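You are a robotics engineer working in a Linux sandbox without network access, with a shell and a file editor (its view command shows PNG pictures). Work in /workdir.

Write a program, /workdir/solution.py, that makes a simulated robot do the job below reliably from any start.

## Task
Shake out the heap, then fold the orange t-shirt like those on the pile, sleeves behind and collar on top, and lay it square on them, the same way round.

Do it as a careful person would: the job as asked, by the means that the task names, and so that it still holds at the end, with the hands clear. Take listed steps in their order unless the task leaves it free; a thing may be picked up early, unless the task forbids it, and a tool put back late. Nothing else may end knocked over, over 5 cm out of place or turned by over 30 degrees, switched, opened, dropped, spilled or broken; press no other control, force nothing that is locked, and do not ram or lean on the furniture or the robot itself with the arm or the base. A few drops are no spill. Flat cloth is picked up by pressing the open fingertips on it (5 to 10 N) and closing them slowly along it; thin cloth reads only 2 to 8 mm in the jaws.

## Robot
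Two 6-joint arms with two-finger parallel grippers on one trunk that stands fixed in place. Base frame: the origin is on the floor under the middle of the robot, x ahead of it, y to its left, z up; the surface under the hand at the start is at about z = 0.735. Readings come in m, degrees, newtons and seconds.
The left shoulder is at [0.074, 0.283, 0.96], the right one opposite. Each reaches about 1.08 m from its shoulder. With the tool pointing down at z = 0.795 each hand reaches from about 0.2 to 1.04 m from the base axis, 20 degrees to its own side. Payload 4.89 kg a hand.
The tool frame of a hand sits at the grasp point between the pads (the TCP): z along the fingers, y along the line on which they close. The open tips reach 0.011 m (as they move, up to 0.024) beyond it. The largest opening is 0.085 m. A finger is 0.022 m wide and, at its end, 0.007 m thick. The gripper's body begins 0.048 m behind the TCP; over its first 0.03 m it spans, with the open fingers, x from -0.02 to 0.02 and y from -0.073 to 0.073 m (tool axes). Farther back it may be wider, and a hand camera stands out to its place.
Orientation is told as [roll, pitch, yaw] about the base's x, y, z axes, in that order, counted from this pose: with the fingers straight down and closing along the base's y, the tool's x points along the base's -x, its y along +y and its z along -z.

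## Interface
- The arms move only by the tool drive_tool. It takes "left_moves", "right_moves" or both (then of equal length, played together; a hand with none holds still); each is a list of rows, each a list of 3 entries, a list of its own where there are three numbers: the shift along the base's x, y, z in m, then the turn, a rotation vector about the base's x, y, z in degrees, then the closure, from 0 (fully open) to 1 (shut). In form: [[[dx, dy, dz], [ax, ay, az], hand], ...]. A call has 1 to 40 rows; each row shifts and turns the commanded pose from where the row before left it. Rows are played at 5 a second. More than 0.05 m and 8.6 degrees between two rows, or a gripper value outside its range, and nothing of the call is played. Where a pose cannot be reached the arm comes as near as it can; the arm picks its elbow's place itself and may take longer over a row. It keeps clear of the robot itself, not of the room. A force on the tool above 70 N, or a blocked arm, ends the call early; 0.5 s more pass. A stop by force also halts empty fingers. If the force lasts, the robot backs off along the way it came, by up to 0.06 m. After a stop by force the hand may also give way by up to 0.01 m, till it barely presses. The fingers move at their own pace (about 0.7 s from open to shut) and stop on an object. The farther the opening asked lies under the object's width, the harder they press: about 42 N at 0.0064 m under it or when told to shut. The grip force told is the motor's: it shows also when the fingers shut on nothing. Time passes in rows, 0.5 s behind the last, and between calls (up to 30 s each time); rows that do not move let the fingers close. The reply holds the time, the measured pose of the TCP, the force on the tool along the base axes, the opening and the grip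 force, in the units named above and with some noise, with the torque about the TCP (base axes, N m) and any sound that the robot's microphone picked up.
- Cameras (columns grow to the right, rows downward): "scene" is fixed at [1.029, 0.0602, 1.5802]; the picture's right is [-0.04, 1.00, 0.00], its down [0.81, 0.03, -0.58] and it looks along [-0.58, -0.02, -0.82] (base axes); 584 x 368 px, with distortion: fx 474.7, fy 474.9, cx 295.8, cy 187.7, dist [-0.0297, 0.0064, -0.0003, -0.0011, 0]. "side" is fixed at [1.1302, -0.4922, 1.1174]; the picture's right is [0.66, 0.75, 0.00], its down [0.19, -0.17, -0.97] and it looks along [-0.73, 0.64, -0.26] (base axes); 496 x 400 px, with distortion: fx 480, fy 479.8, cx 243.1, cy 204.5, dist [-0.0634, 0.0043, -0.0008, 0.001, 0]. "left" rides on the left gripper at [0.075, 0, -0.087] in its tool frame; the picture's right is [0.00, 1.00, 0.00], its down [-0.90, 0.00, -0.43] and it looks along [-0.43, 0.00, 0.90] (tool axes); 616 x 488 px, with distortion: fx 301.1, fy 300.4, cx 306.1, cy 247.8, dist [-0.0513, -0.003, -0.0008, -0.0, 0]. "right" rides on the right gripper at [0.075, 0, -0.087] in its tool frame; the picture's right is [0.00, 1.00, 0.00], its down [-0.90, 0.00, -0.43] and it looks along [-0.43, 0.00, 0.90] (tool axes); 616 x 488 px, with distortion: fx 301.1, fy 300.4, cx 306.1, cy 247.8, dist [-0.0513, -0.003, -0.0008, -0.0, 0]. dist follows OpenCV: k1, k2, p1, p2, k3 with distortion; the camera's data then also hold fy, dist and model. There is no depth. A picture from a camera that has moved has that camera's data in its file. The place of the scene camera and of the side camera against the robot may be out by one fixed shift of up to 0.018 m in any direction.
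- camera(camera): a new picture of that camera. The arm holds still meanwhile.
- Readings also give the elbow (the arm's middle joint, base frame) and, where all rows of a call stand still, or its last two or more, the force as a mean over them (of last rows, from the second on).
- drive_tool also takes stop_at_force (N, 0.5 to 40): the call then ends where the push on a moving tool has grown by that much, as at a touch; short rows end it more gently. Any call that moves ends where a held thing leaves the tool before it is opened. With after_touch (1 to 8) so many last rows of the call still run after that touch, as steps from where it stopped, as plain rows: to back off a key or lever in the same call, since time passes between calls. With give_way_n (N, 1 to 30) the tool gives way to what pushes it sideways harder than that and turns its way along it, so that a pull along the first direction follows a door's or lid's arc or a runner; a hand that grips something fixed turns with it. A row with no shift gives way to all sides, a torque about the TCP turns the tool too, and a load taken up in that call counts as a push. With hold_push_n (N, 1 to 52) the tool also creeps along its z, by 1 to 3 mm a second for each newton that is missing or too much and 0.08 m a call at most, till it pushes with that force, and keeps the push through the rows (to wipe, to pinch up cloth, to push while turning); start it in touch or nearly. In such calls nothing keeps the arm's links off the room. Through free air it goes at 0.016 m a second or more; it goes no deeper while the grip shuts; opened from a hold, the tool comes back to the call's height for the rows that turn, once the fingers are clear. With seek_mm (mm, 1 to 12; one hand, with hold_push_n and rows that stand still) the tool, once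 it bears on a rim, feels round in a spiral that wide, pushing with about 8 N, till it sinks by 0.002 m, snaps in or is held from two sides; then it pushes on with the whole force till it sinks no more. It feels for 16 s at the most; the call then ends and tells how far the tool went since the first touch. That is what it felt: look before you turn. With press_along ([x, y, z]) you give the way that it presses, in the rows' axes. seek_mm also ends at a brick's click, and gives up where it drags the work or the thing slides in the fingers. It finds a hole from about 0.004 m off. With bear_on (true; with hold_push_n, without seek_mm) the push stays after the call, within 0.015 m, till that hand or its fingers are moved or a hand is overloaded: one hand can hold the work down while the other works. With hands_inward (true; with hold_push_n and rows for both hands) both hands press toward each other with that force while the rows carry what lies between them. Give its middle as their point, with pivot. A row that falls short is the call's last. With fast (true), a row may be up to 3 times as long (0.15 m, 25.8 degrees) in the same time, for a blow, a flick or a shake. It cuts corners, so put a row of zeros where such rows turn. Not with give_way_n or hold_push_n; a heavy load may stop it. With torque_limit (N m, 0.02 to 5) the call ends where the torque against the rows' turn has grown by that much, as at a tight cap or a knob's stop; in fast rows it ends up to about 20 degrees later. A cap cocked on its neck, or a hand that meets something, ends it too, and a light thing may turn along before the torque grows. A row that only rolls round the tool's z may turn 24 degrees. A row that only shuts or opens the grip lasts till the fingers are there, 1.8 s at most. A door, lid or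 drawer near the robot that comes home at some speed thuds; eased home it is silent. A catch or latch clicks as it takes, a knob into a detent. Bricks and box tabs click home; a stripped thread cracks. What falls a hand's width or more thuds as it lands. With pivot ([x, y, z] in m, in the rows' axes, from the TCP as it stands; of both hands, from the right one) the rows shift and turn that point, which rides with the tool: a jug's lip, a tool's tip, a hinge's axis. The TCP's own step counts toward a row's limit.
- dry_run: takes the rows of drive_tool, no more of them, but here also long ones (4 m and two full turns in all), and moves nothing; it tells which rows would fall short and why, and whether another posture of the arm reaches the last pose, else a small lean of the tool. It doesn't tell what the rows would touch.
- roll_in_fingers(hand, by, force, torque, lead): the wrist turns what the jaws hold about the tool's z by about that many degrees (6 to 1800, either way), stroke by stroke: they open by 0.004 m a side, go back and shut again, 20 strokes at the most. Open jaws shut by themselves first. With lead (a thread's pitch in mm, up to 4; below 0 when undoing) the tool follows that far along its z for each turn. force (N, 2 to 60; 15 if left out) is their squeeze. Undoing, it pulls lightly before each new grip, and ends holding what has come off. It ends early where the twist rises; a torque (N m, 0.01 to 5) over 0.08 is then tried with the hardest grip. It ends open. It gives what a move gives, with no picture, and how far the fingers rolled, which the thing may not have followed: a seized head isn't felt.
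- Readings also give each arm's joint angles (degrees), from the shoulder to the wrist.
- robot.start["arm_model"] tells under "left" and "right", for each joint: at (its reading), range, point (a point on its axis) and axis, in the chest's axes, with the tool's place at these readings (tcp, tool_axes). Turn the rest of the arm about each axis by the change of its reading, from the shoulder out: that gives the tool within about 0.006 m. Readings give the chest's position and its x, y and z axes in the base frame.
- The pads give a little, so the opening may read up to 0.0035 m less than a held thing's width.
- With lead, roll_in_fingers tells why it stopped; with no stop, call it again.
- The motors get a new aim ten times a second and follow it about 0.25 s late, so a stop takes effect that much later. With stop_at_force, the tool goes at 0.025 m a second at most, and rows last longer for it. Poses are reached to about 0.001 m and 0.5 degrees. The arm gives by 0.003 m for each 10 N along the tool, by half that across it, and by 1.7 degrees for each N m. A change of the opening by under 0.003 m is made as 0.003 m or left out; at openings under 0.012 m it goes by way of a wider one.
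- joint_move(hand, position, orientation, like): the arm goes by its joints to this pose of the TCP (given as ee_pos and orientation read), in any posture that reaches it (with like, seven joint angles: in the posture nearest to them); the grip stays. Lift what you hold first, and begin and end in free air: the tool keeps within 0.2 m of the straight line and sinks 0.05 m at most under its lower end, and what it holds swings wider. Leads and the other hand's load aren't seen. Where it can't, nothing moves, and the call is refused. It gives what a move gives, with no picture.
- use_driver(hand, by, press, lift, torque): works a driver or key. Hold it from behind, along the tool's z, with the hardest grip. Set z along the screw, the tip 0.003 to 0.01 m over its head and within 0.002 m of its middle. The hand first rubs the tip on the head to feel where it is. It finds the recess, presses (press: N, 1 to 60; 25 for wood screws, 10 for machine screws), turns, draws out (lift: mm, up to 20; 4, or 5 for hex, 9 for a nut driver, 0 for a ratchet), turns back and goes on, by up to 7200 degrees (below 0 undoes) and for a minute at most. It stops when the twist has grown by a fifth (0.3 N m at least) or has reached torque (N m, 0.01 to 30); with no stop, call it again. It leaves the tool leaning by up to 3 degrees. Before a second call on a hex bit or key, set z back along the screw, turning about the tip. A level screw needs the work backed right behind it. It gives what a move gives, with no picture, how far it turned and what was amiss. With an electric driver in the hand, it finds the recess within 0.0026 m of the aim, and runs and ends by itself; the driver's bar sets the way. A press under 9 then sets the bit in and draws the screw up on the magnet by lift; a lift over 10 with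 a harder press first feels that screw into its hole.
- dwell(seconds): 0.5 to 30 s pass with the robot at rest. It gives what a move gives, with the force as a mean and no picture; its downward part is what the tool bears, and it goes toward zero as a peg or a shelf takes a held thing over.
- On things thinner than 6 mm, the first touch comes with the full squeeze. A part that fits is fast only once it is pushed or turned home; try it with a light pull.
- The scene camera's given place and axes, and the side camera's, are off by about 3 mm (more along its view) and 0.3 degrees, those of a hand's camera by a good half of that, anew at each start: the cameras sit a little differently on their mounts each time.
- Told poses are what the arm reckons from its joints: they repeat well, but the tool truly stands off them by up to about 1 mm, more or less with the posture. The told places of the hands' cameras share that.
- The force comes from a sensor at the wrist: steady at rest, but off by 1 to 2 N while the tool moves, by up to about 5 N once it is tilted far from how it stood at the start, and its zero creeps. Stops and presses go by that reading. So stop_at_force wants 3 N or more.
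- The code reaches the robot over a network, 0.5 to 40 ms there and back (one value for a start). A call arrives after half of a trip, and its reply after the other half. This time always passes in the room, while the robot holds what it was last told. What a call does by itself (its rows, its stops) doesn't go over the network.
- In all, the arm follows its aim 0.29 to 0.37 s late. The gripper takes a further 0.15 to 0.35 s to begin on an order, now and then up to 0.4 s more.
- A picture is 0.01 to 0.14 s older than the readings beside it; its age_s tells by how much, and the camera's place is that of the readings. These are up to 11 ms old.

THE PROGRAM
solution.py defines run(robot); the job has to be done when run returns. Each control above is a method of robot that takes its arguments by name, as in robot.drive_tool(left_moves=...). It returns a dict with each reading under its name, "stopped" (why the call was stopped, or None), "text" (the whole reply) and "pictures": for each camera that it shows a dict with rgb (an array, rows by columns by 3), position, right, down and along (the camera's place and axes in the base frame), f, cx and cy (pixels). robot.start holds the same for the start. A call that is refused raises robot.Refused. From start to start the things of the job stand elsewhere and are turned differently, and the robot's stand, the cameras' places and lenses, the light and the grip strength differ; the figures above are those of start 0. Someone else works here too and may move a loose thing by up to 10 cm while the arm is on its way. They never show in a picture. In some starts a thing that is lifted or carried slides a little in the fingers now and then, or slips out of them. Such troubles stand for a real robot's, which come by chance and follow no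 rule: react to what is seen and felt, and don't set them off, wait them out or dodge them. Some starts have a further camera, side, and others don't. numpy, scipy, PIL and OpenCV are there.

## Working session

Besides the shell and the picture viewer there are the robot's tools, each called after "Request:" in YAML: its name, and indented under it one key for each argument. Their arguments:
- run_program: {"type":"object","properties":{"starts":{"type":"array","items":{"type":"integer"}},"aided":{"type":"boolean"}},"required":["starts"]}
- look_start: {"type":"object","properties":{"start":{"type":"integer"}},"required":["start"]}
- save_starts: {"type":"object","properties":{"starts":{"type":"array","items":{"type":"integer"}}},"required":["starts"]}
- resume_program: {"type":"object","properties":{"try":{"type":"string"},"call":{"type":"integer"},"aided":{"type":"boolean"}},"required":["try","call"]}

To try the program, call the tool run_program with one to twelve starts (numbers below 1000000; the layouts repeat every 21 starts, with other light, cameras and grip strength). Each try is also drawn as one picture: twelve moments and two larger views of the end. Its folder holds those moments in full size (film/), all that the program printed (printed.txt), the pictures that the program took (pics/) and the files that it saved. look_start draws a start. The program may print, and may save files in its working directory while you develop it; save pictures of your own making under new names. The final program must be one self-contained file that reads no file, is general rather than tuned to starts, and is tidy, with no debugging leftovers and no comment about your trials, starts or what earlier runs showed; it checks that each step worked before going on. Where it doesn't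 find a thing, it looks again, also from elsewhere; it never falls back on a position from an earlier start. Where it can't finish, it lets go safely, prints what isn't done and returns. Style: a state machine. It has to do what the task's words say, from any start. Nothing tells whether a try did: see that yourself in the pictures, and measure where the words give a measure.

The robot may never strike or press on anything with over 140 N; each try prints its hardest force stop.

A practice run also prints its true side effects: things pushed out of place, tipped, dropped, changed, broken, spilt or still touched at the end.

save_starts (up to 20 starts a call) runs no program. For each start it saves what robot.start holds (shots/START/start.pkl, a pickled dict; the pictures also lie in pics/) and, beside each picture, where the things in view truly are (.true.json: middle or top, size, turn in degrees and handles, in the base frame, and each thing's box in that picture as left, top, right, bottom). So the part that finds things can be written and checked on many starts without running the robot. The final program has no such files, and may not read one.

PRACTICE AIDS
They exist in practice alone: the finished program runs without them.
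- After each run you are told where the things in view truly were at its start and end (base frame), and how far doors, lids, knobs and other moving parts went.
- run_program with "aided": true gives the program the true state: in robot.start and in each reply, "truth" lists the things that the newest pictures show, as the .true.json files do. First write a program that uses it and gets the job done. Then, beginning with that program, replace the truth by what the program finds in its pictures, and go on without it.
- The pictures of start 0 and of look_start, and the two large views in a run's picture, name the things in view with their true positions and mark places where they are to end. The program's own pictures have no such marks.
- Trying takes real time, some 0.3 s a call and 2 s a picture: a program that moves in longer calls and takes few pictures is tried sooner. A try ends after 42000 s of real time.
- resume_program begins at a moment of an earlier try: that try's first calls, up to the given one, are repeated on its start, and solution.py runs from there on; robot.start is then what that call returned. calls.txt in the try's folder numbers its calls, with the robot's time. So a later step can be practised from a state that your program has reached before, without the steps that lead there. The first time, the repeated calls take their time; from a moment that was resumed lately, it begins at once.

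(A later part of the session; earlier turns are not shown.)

```bash
cd /workdir && cat src/b_see*
```

```text
# ---------------------------------------------------------------- seeing

CELL = 0.002
ORIGIN = np.array([0.1, -1.1])
GRID = np.stack(np.mgrid[0:550, 0:950], axis=-1) * CELL + ORIGIN


def cells(points):
    """Row and column indices of table points in a plan view."""
    index = np.round((np.asarray(points) - ORIGIN) / CELL).astype(int)
    return (np.clip(index[..., 0], 0, GRID.shape[0] - 1),
            np.clip(index[..., 1], 0, GRID.shape[1] - 1))


def morph(mask, operation, radius):
    size = 2 * int(round(radius / CELL)) + 1
    disc = cv2.getStructuringElement(cv2.MORPH_ELLIPSE, (size, size))
    return cv2.morphologyEx(mask.astype(np.uint8), operation, disc) > 0


def largest(mask):
    """The largest patch of a mask, without holes."""
    labels, count = ndimage.label(mask)
    if not count:
        return mask
    return ndimage.binary_fill_holes(labels == 1 + np.argmax(np.bincount(labels.ravel())[1:]))


def normals_of(line, span=1):
    """Unit normals along a line of points, to the right of its course."""
    course = np.roll(line, -span, axis=0) - np.roll(line, span, axis=0)
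    return course[:, ::-1] * [1, -1] / (np.linalg.norm(course, axis=1, keepdims=True) + 1e-9)


class Plan:
    """A hand camera's picture, redrawn as seen from straight above for things at height z."""

    def __init__(self, picture, z, opening=OPEN):
        ray = np.dstack([GRID, np.full(GRID.shape[:2], z)]) - picture["position"]
        depth = np.maximum(ray @ picture["along"], 1e-3)
        x = np.clip(ray @ picture["right"] / depth, -1.5, 1.5)
        y = np.clip(ray @ picture["down"] / depth, -1.5, 1.5)
        k1, k2, p1, p2, k3 = picture.get("dist", np.zeros(5))
        r2 = x * x + y * y
        radial = 1 + r2 * (k1 + r2 * (k2 + r2 * k3))
        column = x * radial + 2 * p1 * x * y + p2 * (r2 + 2 * x * x)
        row = y * radial + p1 * (r2 + 2 * y * y) + 2 * p2 * x * y
        column = (column * picture["f"] + picture["cx"]).astype(np.float32)
        row = (row * picture.get("fy", picture["f"]) + picture["cy"]).astype(np.float32)
        rgb = cv2.GaussianBlur(np.asarray(picture["rgb"], np.float32), (0, 0), 0.8)
        self.rgb = cv2.remap(rgb, column, row, cv2.INTER_LINEAR, borderMode=cv2.BORDER_REPLICATE)
        finger_row = 0.11 if opening > 0.08 else 0.05
        behind_fingers = (y > 0.6) | ((y > finger_row) & (np.abs(x) > 8 * opening / 2 - 0.07))
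        self.seen = ((column > 1) & (column < rgb.shape[1] - 2) & (row > 1) & (row < rgb.shape[0] - 2)
                     & (r2 < 2.2) & ~behind_fingers)
        log = np.log(self.rgb + 4)
        self.warmth = log[..., 0] - log[..., 2]
        self.orange = self.warmth + 0.4 * log[..., 0]
        self.warm = self.seen & (self.warmth > 0.15) & (log[..., 1] - log[..., 2] > 0.06)

    def table_edge(self, axis, band, span, covered):
        """Where the wood ends along an axis, going from span[0] to span[1] at the farthest."""
        along = np.arange(span[0], span[1], CELL * np.sign(span[1] - span[0]))
        points = np.stack(np.meshgrid(along, np.arange(*band, CELL), indexing="ij"), axis=-1)
        index = cells(points[..., ::-1] if axis else points)
        ignored = ~self.seen[index] | covered[index] | (self.warmth[index] < -0.2)
        profile = np.ma.median(np.ma.masked_where(ignored, self.warmth[index]), axis=1)
        drop = np.ma.filled(profile[:-8] - profile[8:], 0)
        steep = np.flatnonzero(drop > max(0.12, 0.6 * drop.max()))
        return along[steep[0] + 6] if len(steep) else span[1]

    def shirt(self):
        """The patch that is clearly more orange than the wood around it, or None."""
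        if self.warm.sum() < 5000:
            return None
        smooth = np.where(self.warm, cv2.GaussianBlur(self.orange, (0, 0), 3), 0)
        mask = largest(smooth > np.sort(smooth[self.warm])[-1500] - 0.12)
        for _ in range(4):
            wood = (self.warm & ~morph(mask, cv2.MORPH_DILATE, 0.012)).astype(np.float32)
            if not wood.any() or not 0.002 < mask.sum() * CELL ** 2 < 0.2:
                return None
            share = cv2.blur(wood, (101, 101))
            ground = np.where(share > 0.02, cv2.blur(self.orange * wood, (101, 101)) / (share + 1e-6),
                              np.median(self.orange[wood > 0]))
            cloth = self.seen & (self.orange > (ground + np.median(self.orange[mask])) / 2)
            labels = ndimage.label(morph(morph(cloth, cv2.MORPH_OPEN, CELL), cv2.MORPH_CLOSE, 0.006))[0]
            mask = largest(np.isin(labels, labels[mask]) & (labels > 0))
        if not 0.01 < mask.sum() * CELL ** 2 < 0.2:
            return None
        contrast = np.median(self.orange[mask]) - np.percentile(self.orange[wood > 0], 80)
        return Patch(mask, self) if contrast > 0.2 else None

    def pile(self):
        """The blue top of the pile, or None."""
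        blue = self.seen & (self.warmth < -0.25)
        if blue.sum() * CELL ** 2 < 0.008:
            return None
        blue = self.seen & (self.warmth < 0.45 * np.median(self.warmth[blue]))
        return Patch(largest(morph(blue, cv2.MORPH_OPEN, CELL)), self)

    def confirms(self, patch, spot):
        """Whether the shirt's outline around a spot is still about where an earlier view had it."""
        inside, outside = (cells(patch.outline + offset * patch.normals) for offset in (-0.012, 0.02))
        usable = ((distance(patch.outline, spot) < 0.12) & self.seen[inside] & self.seen[outside]
                  & patch.mask[inside] & ~patch.mask[outside])
        step = (self.orange[inside] - self.orange[outside])[usable]
        return len(step) < 10 or np.mean(step > 0.15) > 0.55


class Patch:
    """A thing's area in a plan view."""

    def __init__(self, mask, plan):
        self.mask, self.plan = mask, plan
        self.points = GRID[mask]
        self.centre = self.points.mean(axis=0)
        self.area = len(self.points) * CELL ** 2
        contours = cv2.findContours(mask.astype(np.uint8), cv2.RETR_EXTERNAL, cv2.CHAIN_APPROX_NONE)[0]
        line = max(contours, key=len)[:, 0, ::-1] * CELL + ORIGIN
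        normals = normals_of(line, 3)
        normals *= np.sign(np.sum(normals * (line - self.centre)))
        true_edge = morph(plan.seen, cv2.MORPH_ERODE, 0.004)[cells(line)]
        self.whole = true_edge.mean() > 0.995
        self.outline, self.normals = (line + normals * CELL / 2)[true_edge], normals[true_edge]

    def inward(self, point, radius=0.025):
        """The direction from a point of the outline into the cloth."""
        near = self.points[distance(self.points, point) < radius]
        return unit(near.mean(axis=0) - point)

    def rim(self, start, way):
        """Where the patch ends, going from a point within it."""
        offset = self.points - start
        ahead = np.sort(offset[np.abs(offset @ left_of(way)) < 0.008] @ way)
        return start + way * (ahead[-4] + CELL / 2 if len(ahead) > 4 else 0)

    def shape(self, origin, u):
        """The outline's points and normals as (along u, to its left) from an origin."""
        axes = np.column_stack([u, left_of(u)])
        return np.hstack([(self.outline - origin) @ axes, self.normals @ axes])

    def corners(self):
        hull = cv2.convexHull(self.outline.astype(np.float32))
        return cv2.approxPolyDP(hull, 0.006, True)[:, 0].astype(float)

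    def print_spot(self):
        """The middle of the pale print on the shirt's front, or None if it does not show."""
        plan, inner = self.plan, morph(self.mask, cv2.MORPH_ERODE, 0.008)
        pale = inner & (plan.warmth < 0.5 * np.median(plan.warmth[inner])) & (
            plan.rgb[..., 1] > 1.2 * np.median(plan.rgb[..., 1][inner]))
        return GRID[largest(pale)].mean(axis=0) if pale.sum() * CELL ** 2 > 0.0015 else None


def outline(left, right=None):
    """Points and outward normals all round a shape, from the corners of its left and mirrored right half."""
    corners = np.vstack([left, np.array(right or left)[-2::-1] * [1, -1]])
    run = np.r_[0, np.cumsum(np.linalg.norm(np.diff(corners, axis=0), axis=1))]
    steps = np.arange(0, run[-1], 0.004)
    line = np.column_stack([np.interp(steps, run, corners[:, k]) for k in (0, 1)])
    return np.hstack([line, normals_of(line)])


# Shapes as (toward the collar, to the left): the shirt from between its neck points, the pile from its middle.
COLLAR = [(-0.015, 0), (-0.011, 0.035), (0, 0.052)]
OPEN_SIDE = COLLAR + [(-0.045, 0.135), (-0.1, 0.195), (-0.17, 0.195), (-0.177, 0.16),
                      (-SHIRT_LENGTH, SHIRT_WIDTH / 2), (-SHIRT_LENGTH, 0)]
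FOLDED_SIDE = COLLAR + [(-0.017, STRIP_WIDTH / 2), (-SHIRT_LENGTH, STRIP_WIDTH / 2), (-SHIRT_LENGTH, 0)]
FLAT, HALF_FOLDED, STRIP = outline(OPEN_SIDE), outline(OPEN_SIDE, FOLDED_SIDE), outline(FOLDED_SIDE)
HEM = FLAT[FLAT[:, 0] < 0.13 - SHIRT_LENGTH]
PILE = outline([(0.096, 0), (0.099, 0.025), (0.107, 0.049), (0.095, 0.066), (0.086, 0.09), (0, 0.088),
                (-0.101, 0.082), (-0.107, 0.06), (-0.11, 0)])


class Fit:
    """A shape laid on a patch's outline; error is their mean distance, capped point by point."""

    def __init__(self, patch, shape, origin, u, weight=1.0):
        self.patch, self.shape = patch, shape
        self.origin, self.u = np.array(origin, float), unit(u)
        tree = cKDTree(np.hstack([patch.outline, 0.01 * patch.normals]))
        for slack in np.geomspace(0.03, 0.004, 14):
            axes = np.vstack([self.u, left_of(self.u)])
            points, normals = self.origin + shape[:, :2] @ axes, shape[:, 2:] @ axes
            gap = patch.outline[tree.query(np.hstack([points, 0.01 * normals]))[1]] - points
            apart = np.linalg.norm(gap, axis=1)
            seen = patch.plan.seen[cells(points)]
            trust = weight * seen / (1 + (apart / slack) ** 2)
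            pivot = np.average(points, axis=0, weights=trust + 1e-9)
            arm = points - pivot
            lever = np.column_stack([normals, arm[:, 0] * normals[:, 1] - arm[:, 1] * normals[:, 0]])
            step = np.linalg.solve((lever.T * trust) @ lever + np.diag([0.5, 0.5, 0.01]),
                                   (lever.T * trust) @ np.sum(gap * normals, axis=1))
            turn = Rotation.from_rotvec([0, 0, step[2]]).as_matrix()[:2, :2]
            self.origin, self.u = pivot + step[:2] + turn @ (self.origin - pivot), turn @ self.u
        self.v = left_of(self.u)
        self.error = np.where(seen, np.minimum(apart, 0.03), 0.005).mean()

    def at(self, along, across):
        return self.origin + along * self.u + across * self.v

    def near(self, along, across):
        """A point of the shape, placed by the stretch of outline around it."""
        weight = np.exp(-np.sum((self.shape[:, :2] - [along, across]) ** 2, axis=1) / (2 * 0.07 ** 2))
        return Fit(self.patch, self.shape, self.origin, self.u, weight).at(along, across)


def best(fits):
    return min(fits, key=lambda fit: fit.error, default=None)


def fit_whole(patch, shape, print_spot=None):
    """A shape laid on a patch, whichever way that is turned; a shirt's print has to lie on its chest."""
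    middle = shape[:, :2].mean(axis=0)
    ways = (direction(angle) for angle in range(0, 360, 30))
    fits = [Fit(patch, shape, patch.centre - middle[0] * u - middle[1] * left_of(u), u) for u in ways]
    if print_spot is not None:
        for fit in fits:
            fit.error += max(np.linalg.norm(fit.at(-0.165, 0) - print_spot) - 0.02, 0)
    return best(fits)


def fit_hem(patch):
    """The hem with the lower part of both side seams, or None."""
    fits = []
    for a, b in combinations(patch.corners(), 2):
        if abs(distance(a, b) - SHIRT_WIDTH) < 0.06:
            u = left_of(unit(a - b))
            u = u * np.sign(u @ (patch.centre - a) + 1e-9)
            fits.append(Fit(patch, HEM, (a + b) / 2 + SHIRT_LENGTH * u, u))
    fit = best(fits)
    return fit if fit and fit.error < 0.0055 else None
```

```bash
cd /workdir && cat src/c_move*
```

```text
# ---------------------------------------------------------------- moving

SHOULDER = {"left": np.array([0.06, 0.42, 0.96]), "right": np.array([0.06, -0.42, 0.96])}
SIDE = {"left": 1, "right": -1}
TIP = 0.024                                  # how far the shut fingertips reach beyond the TCP
CAMERA = np.array([-0.075, 0, 0.087 + TIP])  # from the fingertips, with the fingers pointing down
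LEANS = np.stack(np.mgrid[-60:61:2, -60:61:2], axis=-1).reshape(-1, 2).astype(float)


class Trouble(Exception):
    """A step did not go as planned."""


class OutOfReach(Trouble):
    """A move was not begun, as the arms cannot make it."""


def other(hand):
    return HANDS[1 - HANDS.index(hand)]


def leaning(lean):
    """The turn that points the fingers from straight down toward `lean`, by its length in degrees."""
    lean = np.asarray(lean, float)
    return Rotation.from_rotvec(np.stack([lean[..., 1], -lean[..., 0], 0 * lean[..., 0]], -1), degrees=True)


def turned(yaw, lean=(0, 0)):
    return leaning(lean) * Rotation.from_euler("z", yaw, degrees=True)


def leans(easy=(0, 0), barred=(0, 0)):
    """Extra leans, the least first: toward `easy` they count little, and none goes toward `barred`."""
    allowed = LEANS[LEANS @ np.asarray(barred) < 1]
    cost = np.sum(allowed ** 2, axis=1) - 0.85 * np.maximum(allowed @ np.asarray(easy), 0) ** 2
    return allowed[np.argsort(cost, kind="stable")]


def leans_along(way, most):
    """Extra leans, the least first, all along one line."""
    return np.outer(sorted(range(-most, most + 1, 2), key=abs), way)


def closing_yaw(way, near):
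    """The yaw, within a quarter turn of `near`, at which the fingers close along `way`."""
    return near + wrapped(heading(way) - 90 - near, 180)


def finger_reach(opening):
    """How far the fingertips reach beyond the TCP at an opening."""
    return np.sqrt(0.0571 ** 2 - (opening / 2 - 0.0052) ** 2) - 0.0322


@dataclass
class Leg:
    """A straight piece of a path: the hands' goals, their opening, the longest row and the fewest rows."""
    poses: dict = field(default_factory=dict)
    opening: float = None
    step: float = 0.048
    rows: int = 1


@dataclass
class Pinch:
    """Where and how one hand takes up flat cloth; `place` is the TCP's with the open tips on it."""
    hand: str
    spot: np.ndarray
    yaw: float
    opening: float
    place: np.ndarray
    turn: Rotation


def over(pinches, height):
    poses = {p.hand: (p.place + p.turn.apply([0, 0, height]), p.turn) for p in pinches}
    return Leg(poses, opening=pinches[0].opening)


def approach(pinches):
    return [over(pinches, 0.16), over(pinches, 0.07)]


class Arms:
    """Both arms, driven along legs."""

    def __init__(self, robot):
        self.robot, self.reading = robot, robot.start
        self.aim = {hand: self.measured(hand) for hand in HANDS}
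        self.opening = {hand: self.reading[hand + "_opening"] for hand in HANDS}
        self.holding = []       # the pinches by which cloth is held
        self.wall_y = -np.inf   # the arms stay to the left of this

    def measured(self, hand):
        turn = Rotation.from_euler("xyz", self.reading[hand + "_orientation"], degrees=True)
        return np.array(self.reading[hand + "_ee_pos"], float), turn

    def tip(self, hand):
        place, turn = self.aim[hand]
        return place - turn.apply([0, 0, TIP])

    def has_cloth(self, hand):
        return self.reading[hand + "_opening"] > 0.0008

    def in_reach(self, hand, tip, turn):
        """Whether the arm is neither stretched out, nor folded onto its own base, nor at the wall."""
        fingers = turn.apply([0, 0, -1])
        wrist = tip - (TIP + 0.242) * fingers - SHOULDER[hand]
        radius = np.linalg.norm(wrist[..., :2], axis=-1)
        angle = np.arctan2(wrist[..., 1], wrist[..., 0]) + SIDE[hand] * np.arcsin(0.133 / np.maximum(radius, 0.14))
        out = np.stack([np.cos(angle), np.sin(angle), 0 * angle], axis=-1)
        link = np.cross(np.cross([0, 0, 1], out), fingers)
        forearm_end = wrist + 0.1 * link / np.linalg.norm(link, axis=-1, keepdims=True)
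        forearm_out = np.sum(forearm_end * out, axis=-1)
        rightmost = np.minimum(SHOULDER[hand][1] + np.minimum(forearm_out * out[..., 1], wrist[..., 1]) - 0.085,
                               (tip + turn.apply(CAMERA))[..., 1] - 0.04)
        return ((np.hypot(forearm_out, forearm_end[..., 2]) < 0.803) & (radius > 0.275)
                & (fingers[..., 2] < -0.45) & (rightmost > self.wall_y))

    def pose(self, hand, spot, height, turn, extra=leans()):
        """The TCP's place and turn with the shut fingertips over a spot, leaning more only where reach demands."""
        tip = np.array([*spot, TABLE_Z + height])
        if not self.in_reach(hand, tip, turn):
            turns = leaning(extra) * turn
            good = np.flatnonzero(self.in_reach(hand, tip, turns))
            if not len(good):
                raise OutOfReach(f"the {hand} hand cannot reach {np.round(tip, 2)}")
            turn = turns[int(good[0])]
        return tip + turn.apply([0, 0, TIP]), turn

    def pinch(self, hand, spot, yaw, opening, floor=0.0, tilt=(0, 0)):
        """A pinch on cloth that lies `floor` above the table; the hand leans only so that both tips touch."""
        turn = self.pose(hand, spot, floor + 0.03, turned(yaw, tilt), leans_along(direction(yaw), 30))[1]
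        up = turn.apply([0, 0, 1])
        clearance = finger_reach(opening) * up[2] + 0.011 * np.linalg.norm(up[:2]) - 0.0005
        place = np.array([*(spot + 0.012 * up[:2]), TABLE_Z + floor + clearance])
        return Pinch(hand, np.array(spot), yaw, opening, place, turn)

    def shifted(self, hands, shift):
        return {hand: (self.aim[hand][0] + shift, self.aim[hand][1]) for hand in hands}

    def rows(self, legs, whole=False):
        """The rows for each hand that the legs move, and the aims and openings after them."""
        hands = [hand for hand in HANDS if any(hand in leg.poses for leg in legs)]
        aim, opening, rows = dict(self.aim), dict(self.opening), {hand: [] for hand in hands}
        for leg in legs:
            goal = {**aim, **leg.poses}
            shifts = {hand: goal[hand][0] - aim[hand][0] for hand in hands}
            turns = {hand: (goal[hand][1] * aim[hand][1].inv()).as_rotvec(degrees=True) for hand in hands}
            count = 1 if whole else int(np.ceil(max(
                leg.rows, *(np.linalg.norm(shift) / leg.step for shift in shifts.values()),
                *(np.linalg.norm(turn) / 8.4 for turn in turns.values()))))
            for hand in hands:
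                if leg.opening is not None and hand in leg.poses:
                    opening[hand] = leg.opening
                closure = float(np.clip(1 - opening[hand] / OPEN, 0, 1))
                rows[hand] += [[(shifts[hand] / count).tolist(), (turns[hand] / count).tolist(), closure]] * count
            aim = goal
        return rows, aim, opening

    def can(self, legs):
        """Whether the arms can follow the legs without meeting the robot or their limits."""
        rows = self.rows(legs, whole=True)[0]
        return "fall short" not in self.robot.dry_run(**{hand + "_moves": rows[hand] for hand in rows})["text"]

    def choose(self, plan, options):
        """The first option whose legs, given by `plan`, the arms can follow."""
        for option in options:
            with suppress(Trouble):
                if self.can(plan(option)):
                    return option
        raise OutOfReach("the arms cannot make the move")

    def go(self, *legs, **options):
        """Follow the legs; lost cloth, or an early end other than an asked-for touch, is trouble."""
        rows, aim, opening = self.rows(legs)
        for first in range(0, len(next(iter(rows.values()))), 40):
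            moves = {hand + "_moves": rows[hand][first:first + 40] for hand in rows}
            self.reading = self.robot.drive_tool(**moves, **options)
            short = "out of reach" in self.reading["text"]
            if self.reading["stopped"] or short:
                aim = {**self.aim, **{hand: self.measured(hand) for hand in rows}}
                break
        self.aim, self.opening = aim, opening
        self.check_hold()
        if short or (self.reading["stopped"] and "stop_at_force" not in options):
            raise Trouble(f"a move ended early ({self.reading['stopped'] or 'out of reach'})")

    def check_hold(self):
        for p in self.holding:
            if not self.has_cloth(p.hand):
                raise Trouble(f"the {p.hand} hand holds no cloth")

    def view(self, hand, z):
        picture = self.robot.camera(camera=hand)["pictures"][hand]
        return Plan(picture, z, self.opening[hand])

    def take(self, pinches):
        """From just above the cloth: press the open fingertips on it and close them along it."""
        hands = [p.hand for p in pinches]
        rest = {hand: self.reading[hand + "_force"][2] for hand in hands}
        self.go(over(pinches, 0.012), replace(over(pinches, 0.0), rows=2))
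        for _ in range(5):
            push = {hand: self.reading[hand + "_force"][2] - rest[hand] for hand in hands}
            if all(4 < force < 11 for force in push.values()):
                break
            self.go(Leg({hand: self.shifted([hand], [0, 0, (push[hand] - 7) / 3500])[hand] for hand in hands}))
        wide = pinches[0].opening
        self.holding = pinches
        self.go(*(Leg(self.shifted(hands, [0, 0, finger_reach(opening) - finger_reach(wide)]), opening)
                  for opening in (np.linspace(wide, 0, 4)[1:] if wide > 0.045 else [0.0])), Leg())

    def release(self, away=(0, 0), opening=0.024):
        """Open a little and rise off the cloth, drawing `away` from it."""
        hands, self.holding = [p.hand for p in self.holding], []
        self.go(Leg(self.shifted(hands, 0), opening=opening, rows=2), Leg(self.shifted(hands, [*away, 0.05])))
```

```bash
cd /workdir && sed -n 1,300p src/d_job.py
```

```text
# ---------------------------------------------------------------- the job

class State(Enum):
    SURVEY = auto()
    INSPECT = auto()
    SHAKE_OUT = auto()
    PULL_NEARER = auto()
    SPREAD = auto()
    FOLD_RIGHT = auto()
    FOLD_LEFT = auto()
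    LOCATE_PILE = auto()
    FETCH_PILE = auto()
    STACK = auto()
    PAT = auto()
    RETURN_PILE = auto()
    CHECK = auto()
    TAKE_BACK = auto()
    RECOVER = auto()
    FINISH = auto()
    END = auto()


TRIES = {State.INSPECT: 50, State.SHAKE_OUT: 12, State.SPREAD: 10, State.TAKE_BACK: 3, State.RECOVER: 12}
SEARCH_SPOTS = np.array([(0.6, 0.15), (0.55, -0.35), (0.75, -0.1), (0.65, -0.6), (0.45, -0.05)])

GRIP_SPAN = 0.104  # between the pinches that double the strip: far enough in to hold the tucked sides too

# The lay on the pile: fingertips along it from its middle, above it, and the share of the hands' final lean.
LAY_PATH = ((0.13, 0.235, 0), (0.12, 0.195, 0), (0.035, 0.135, 0.4), (-0.04, 0.07, 0.85), (-0.078, 0.03, 1),
            (-0.078, 0.03, 1), (-0.083, 0.09, 1))
FOLD_LINE = 0.222


class Job:
    def __init__(self, robot):
        self.robot, self.arms = robot, Arms(robot)
        self.visits = Counter()
        self.hem_x = self.lane_y = None     # where the open shirt is to lie
        self.where = SEARCH_SPOTS[0]        # where to look for the shirt first
        self.shirt = self.fit = None        # the shirt as last seen, and the shape laid on it
        self.pile = self.pile_home = None   # the pile as last seen, and as it stood if it has been fetched
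        self.shakes, self.stacked = 0, False

    def run(self):
        state = self.first
        while state is not State.END:
            note("==", state.name)
            self.visits[state] += 1
            if self.visits[state] > TRIES.get(state, 6):
                print(f"{state.name} has been tried too often.")
                state = State.FINISH
            try:
                state = getattr(self, state.name.lower())()
            except (Trouble, self.robot.Refused) as trouble:
                print(f"{state.name}: {trouble}")
                note("!!", trouble)
                state = State.END if state is State.FINISH else State.RECOVER
        print("The shirt lies folded on the pile." if self.stacked else
              "Not done: the shirt does not lie neatly folded on the pile.")

    first = State.SURVEY

    # ---- looking

    def look_pose(self, hand, spot, height):
        """A pose that has a spot in the middle of the picture's free part, or as near to that as reach allows."""
        toward_middle = unit([0.6, -0.1 * SIDE[hand]] - spot)
        for shift, lean in product(np.arange(0, 0.6, 0.04), sorted(range(-39, 46, 3), key=lambda lean: abs(lean + 12))):
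            ahead = height * np.mean(np.tan(np.radians([lean - 14, lean + 32])))
            camera = np.array([*(spot + shift * toward_middle - ahead * X), TABLE_Z + height])
            tip = camera - leaning(lean * X).apply(CAMERA)
            if self.arms.in_reach(hand, tip, leaning(lean * X)):
                return self.arms.pose(hand, tip[:2], tip[2] - TABLE_Z, leaning(lean * X))
        raise OutOfReach(f"the {hand} camera cannot be brought over {np.round(spot, 2)}")

    def parked(self, hand):
        return Leg({hand: self.arms.pose(hand, [0.52, SIDE[hand] * 0.38], 0.32, turned(0))}, OPEN)

    def travel(self, poses):
        """Open the hands and take them to poses, clear of the table and of each other; the rest is parked."""
        arms = self.arms

        def rise(hands, upright=False):
            turns = {hand: arms.aim[hand][1] for hand in hands if arms.tip(hand)[2] < TABLE_Z + 0.13}
            return Leg({hand: arms.pose(hand, arms.tip(hand)[:2], 0.14, turned(turn.as_euler("xyz", degrees=True)[2]) if upright else turn)
                        for hand, turn in turns.items()})

        parked = {hand: self.parked(hand) for hand in HANDS}
        goal = Leg({**parked["left"].poses, **parked["right"].poses, **poses}, OPEN)
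        ways = [[rise(HANDS)], [rise(HANDS, True)]]
        for first, upright in product(HANDS, (False, True)):
            second = other(first)
            ways += [[rise(HANDS, upright), parked[first], parked[second]],
                     [rise([first], upright), parked[first], rise([second]), parked[second]]]
        arms.go(*arms.choose(lambda way: way + [goal], ways), goal)

    def look_at(self, spot, height, z):
        hand = "left" if spot[1] > -0.08 else "right"
        self.travel({hand: self.look_pose(hand, spot, height)})
        return self.arms.view(hand, z)

    def find(self, thing, spot, height, z):
        """The whole outline of a thing from above; where it is not at the spot, look from other places."""
        spots, found = [spot, *SEARCH_SPOTS], []
        while spots and len(found) < 3:
            patch = thing(self.look_at(spots.pop(0), height, z))
            if patch and patch.whole:
                return patch
            if patch:
                found.append(patch)
                spots.insert(0, patch.outline.min(axis=0) / 2 + patch.outline.max(axis=0) / 2 + 0.02 * X)
            height = 0.64
        if not found:
            raise Trouble(f"the {thing.__name__} is not to be seen")
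        return max(found, key=lambda patch: patch.area)

    def find_pile(self, spot):
        fit = fit_whole(self.find(Plan.pile, spot, 0.42, PILE_TOP), PILE)
        note("pile", fit.origin, heading(fit.u), fit.error)
        if fit.error > 0.005:
            raise Trouble("the pile's outline is not clear")
        self.pile = fit

    def on_pile(self, points, margin=0.0):
        offset = np.abs((points - self.pile.origin) @ np.column_stack([self.pile.u, self.pile.v]))
        return np.all(offset < np.array([FOLDED_LENGTH, FOLDED_WIDTH]) / 2 + margin, axis=-1)

    def shirt_on_pile(self):
        return self.on_pile(self.shirt.points, -0.02).sum() * CELL ** 2 > 0.003

    # ---- handling

    def pick(self, plan, options):
        """Take the shirt by the first option whose pinches and legs, given by `plan`, the arms can follow."""
        arms = self.arms

        def rehearsal(way):
            pinches, legs = plan(way[1])
            if any(self.on_pile(p.spot, 0.03) for p in pinches):
                raise OutOfReach("the pile is in the way")
            return way[0] + approach(pinches) + [over(pinches, 0.003)] + legs

        parking = [Leg({**self.parked("left").poses, **self.parked("right").poses})]
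        detour, option = arms.choose(rehearsal, [(detour, option) for option in options for detour in ([], parking)])
        note("option", option, len(detour))
        pinches = plan(option)[0]
        arms.go(*detour, *approach(pinches))
        if not all(arms.view(p.hand, TABLE_Z + 0.004).confirms(self.shirt, p.spot) for p in pinches):
            raise Trouble("the shirt has been moved")
        arms.take(pinches)
        return option

    def pick_and_move(self, plan, options):
        self.arms.go(*plan(self.pick(plan, options))[1])

    def corner_pinch(self, hand, corner, near_yaw, twist=0):
        """A pinch that closes from a corner of the shirt into the cloth."""
        way = self.shirt.inward(corner)
        depth = 0.012 + 0.004 * (self.visits[State.RECOVER] % 3)
        return self.arms.pinch(hand, corner + depth * way, closing_yaw(way, near_yaw) + twist, 0.042)

    def corners_to_shake_by(self):
        """The two corners that lie farthest apart, as the left and the right hand would take them.

        If the shirt already lies stretched between them, the corner that is farthest aside replaces one in turn.
        """
        def left_first(pair):
            return sorted(pair, key=lambda corner: -corner @ direction(60))

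        corners = [corner for corner in self.shirt.corners() if not self.on_pile(corner, 0.045)]
        if len(corners) < 2:
            raise Trouble("the shirt has no free corners")
        ends = left_first(max(combinations(corners, 2), key=lambda pair: distance(*pair)))
        aside = np.abs((corners - ends[0]) @ left_of(unit(ends[1] - ends[0])))
        if distance(*ends) < 0.42 or aside.max() < 0.1:
            return ends
        free = corners[np.argmax(aside)]
        ends = [end for end in ends if distance(end, free) > 0.18]
        return left_first([ends[self.shakes % len(ends)], free])

    def carried(self, pinches, middle, height, turn, span, **leg):
        """Both pinches at a height, `span` apart around a middle, turned together from how they lay."""
        across = span / 2 * direction(heading(pinches[0].spot - pinches[1].spot) + turn)
        return Leg({p.hand: self.arms.pose(p.hand, middle + sign * across, height, turned(p.yaw + turn), leans(X))
                    for p, sign in zip(pinches, (1, -1))}, **leg)

    def hoist(self, pinches, middle, height, turn, span):
        """Legs that raise both pinches and bring them round to hang the shirt over a middle."""
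        start = (pinches[0].spot + pinches[1].spot) / 2
        lying = distance(pinches[0].spot, pinches[1].spot)
        return [self.carried(pinches, start + (middle - start) * share, height * rise, turn * share,
                             lying + (span - lying) * share)
                for share, rise in ((0, 0.25), (0.3, 0.55), (0.65, 0.85), (1, 1))]

    def fold_under(self, side, offsets, lifts, pull):
        """Lift the shirt along a fold line so that its side hangs, and lay it down on that side."""
        fit, shirt, arms = self.fit, self.shirt, self.arms
        out = side * fit.v
        shoulder = shirt.rim(fit.near(0, 0) - 0.06 * fit.u + offsets[0] * out, fit.u) - 0.014 * fit.u
        corner = fit.near(-SHIRT_LENGTH, side * SHIRT_WIDTH / 2)
        hem = shirt.rim(corner - (SHIRT_WIDTH / 2 - offsets[1]) * out + 0.05 * fit.u, -fit.u) + 0.015 * fit.u
        lifts = np.array(lifts)

        def plan(option):
            roll, far = option
            pinches = [arms.pinch(hand, spot, heading(fit.u), 0.035) for hand, spot in ((far, shoulder), (other(far), hem))]

            def held(inward, heights, share, step):
                return Leg({p.hand: arms.pose(p.hand, p.spot - d * out, h, leaning(-share * roll * out) * p.turn, leans(fit.u))
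                            for p, d, h in zip(pinches, np.broadcast_to(inward, 2), np.broadcast_to(heights, 2))},
                           step=step)

            return pinches, [held(0.3 * lifts, 0.5 * lifts, 0.3, 0.04), held(0.95 * lifts, lifts, 0.7, 0.04), Leg(),
                             held((0.07, 0.06), (0.09, 0.08), 0.85, 0.03), held(0.01, 0.03, 1, 0.03),
                             held(-pull, (0.016, 0.014), 1, 0.03)]

        nearer = sorted(HANDS, key=lambda hand: distance(shoulder + 0.05 * out, SHOULDER[hand][:2]))
        self.pick_and_move(plan, list(product((35, 25, 12), nearer)))
        arms.release(0.022 * out)
        self.where = fit.at(-SHIRT_LENGTH / 2, 0)
        return State.INSPECT

    def doubled(self, spot, u, height, tilts, lean=0, step=0.048):
        """Both hands on the fold of the doubled strip, keeping it taut; they may lean only along the strip."""
        poses = {}
        for hand, tilt in zip(HANDS, tilts):
            out = SIDE[hand] * left_of(u)
            turn = leaning(lean * u) * turned(heading(u) - SIDE[hand] * 90, (2 - tilt) * out)
            poses[hand] = self.arms.pose(hand, spot + (GRIP_SPAN / 2 + 0.003) * out, height, turn, leans_along(u, 40))
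        return Leg(poses, step=step)

    def lay_postures(self):
        """The hands' final lean along the pile and the tilt of each toward the other, the most upright first.

        The nearer the pile is to the robot, the more they have to lean to keep off its shoulder.
        """
        least = np.clip(500 * (self.pile.at(-0.09, 0.05)[0] - 0.335), -32, 0)
        return list(product(np.arange(least, -41, -8), ((12, 12), (20, 12), (28, 8), (24, 22))))

    def lay(self, posture, margin=0.0):
        """Legs that lay the doubled strip on the pile, open and rise; a margin rehearses them with less room."""
        lean, tilts = posture
        legs = [self.doubled(self.pile.at(along - share * margin, 0), self.pile.u, PILE_Z - TABLE_Z + height,
                             np.array(tilts) - 100 * margin, share * lean, 0.03)
                for along, height, share in LAY_PATH]
        legs[-2].opening, legs[-2].rows = 0.035, 2
        return legs

    def follow_pile(self):
        """With the doubled strip hanging before the pile: whether the pile is found elsewhere than thought."""
        rear, fits = PILE[PILE[:, 0] < 0.02], []
        for hand in HANDS:
            patch = self.arms.view(hand, PILE_TOP).pile()
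            if patch:
                starts = (self.pile.origin, patch.centre, patch.centre + 0.04 * self.pile.u)
                fits.append(best(Fit(patch, rear, origin, self.pile.u) for origin in starts))
        note("follow", [(fit.origin - self.pile.origin, round(heading(fit.u) - heading(self.pile.u), 1), round(fit.error, 4)) for fit in fits])
        fit = best(fits)
        if not fit:
            raise Trouble("the pile is no longer to be seen")
        moved = distance(fit.origin, self.pile.origin) > 0.015 or fit.u @ self.pile.u < np.cos(np.radians(6))
        if moved:
            self.pile = fit
        return moved

    def slide_pile(self, goal, u):
        """Slide the pile to a place and heading, with the open right fingers low against one of its long sides.

        It follows the fingers only while it is pushed square to that side, so the way is a gentle curve.
        """
        pile, arms = self.pile, self.arms
        way = pile.v * np.sign((goal - pile.origin) @ pile.v)
        ahead = (goal - pile.origin) @ way
        aside = np.clip((goal - pile.origin) @ left_of(way), -1.2 * ahead ** 2, 1.2 * ahead ** 2)
        turn = np.clip(wrapped(heading(u) - heading(pile.u)), -120 * ahead, 120 * ahead)
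        curve = CubicHermiteSpline([0, 1], [pile.origin, pile.origin + ahead * way + aside * left_of(way)],
                                   [ahead * way, ahead * direction(heading(way) + turn)])
        yaw = closing_yaw(pile.u, heading(-way))

        def behind(share, gap, height=0.003, step=0.048):
            push = unit(curve(share, 1))
            p = arms.pinch("right", curve(share) - (FOLDED_WIDTH / 2 + 0.004 + gap) * push,
                           yaw + wrapped(heading(push) - heading(way)), OPEN, height, 18 * push)
            return Leg({"right": (p.place, p.turn)}, step=step)

        self.travel(behind(0, 0.035, 0.16).poses)
        arms.go(behind(0, 0.035, step=0.03), behind(0, 0, step=0.015),
                *(behind(share, 0, step=0.02) for share in np.linspace(0, 1, 9)[1:]),
                behind(1, 0.03), behind(1, 0.04, 0.16))

    # ---- states

    def survey(self):
        """Find the table's edges, the pile and the heap, and choose a free lane for folding."""
        arms = self.arms
        self.travel({"left": self.look_pose("left", np.array([0.53, 0.15]), 0.6),
                     "right": self.look_pose("right", np.array([0.44, -0.35]), 0.6)})
        left, right = (arms.view(hand, TABLE_Z) for hand in HANDS)
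```

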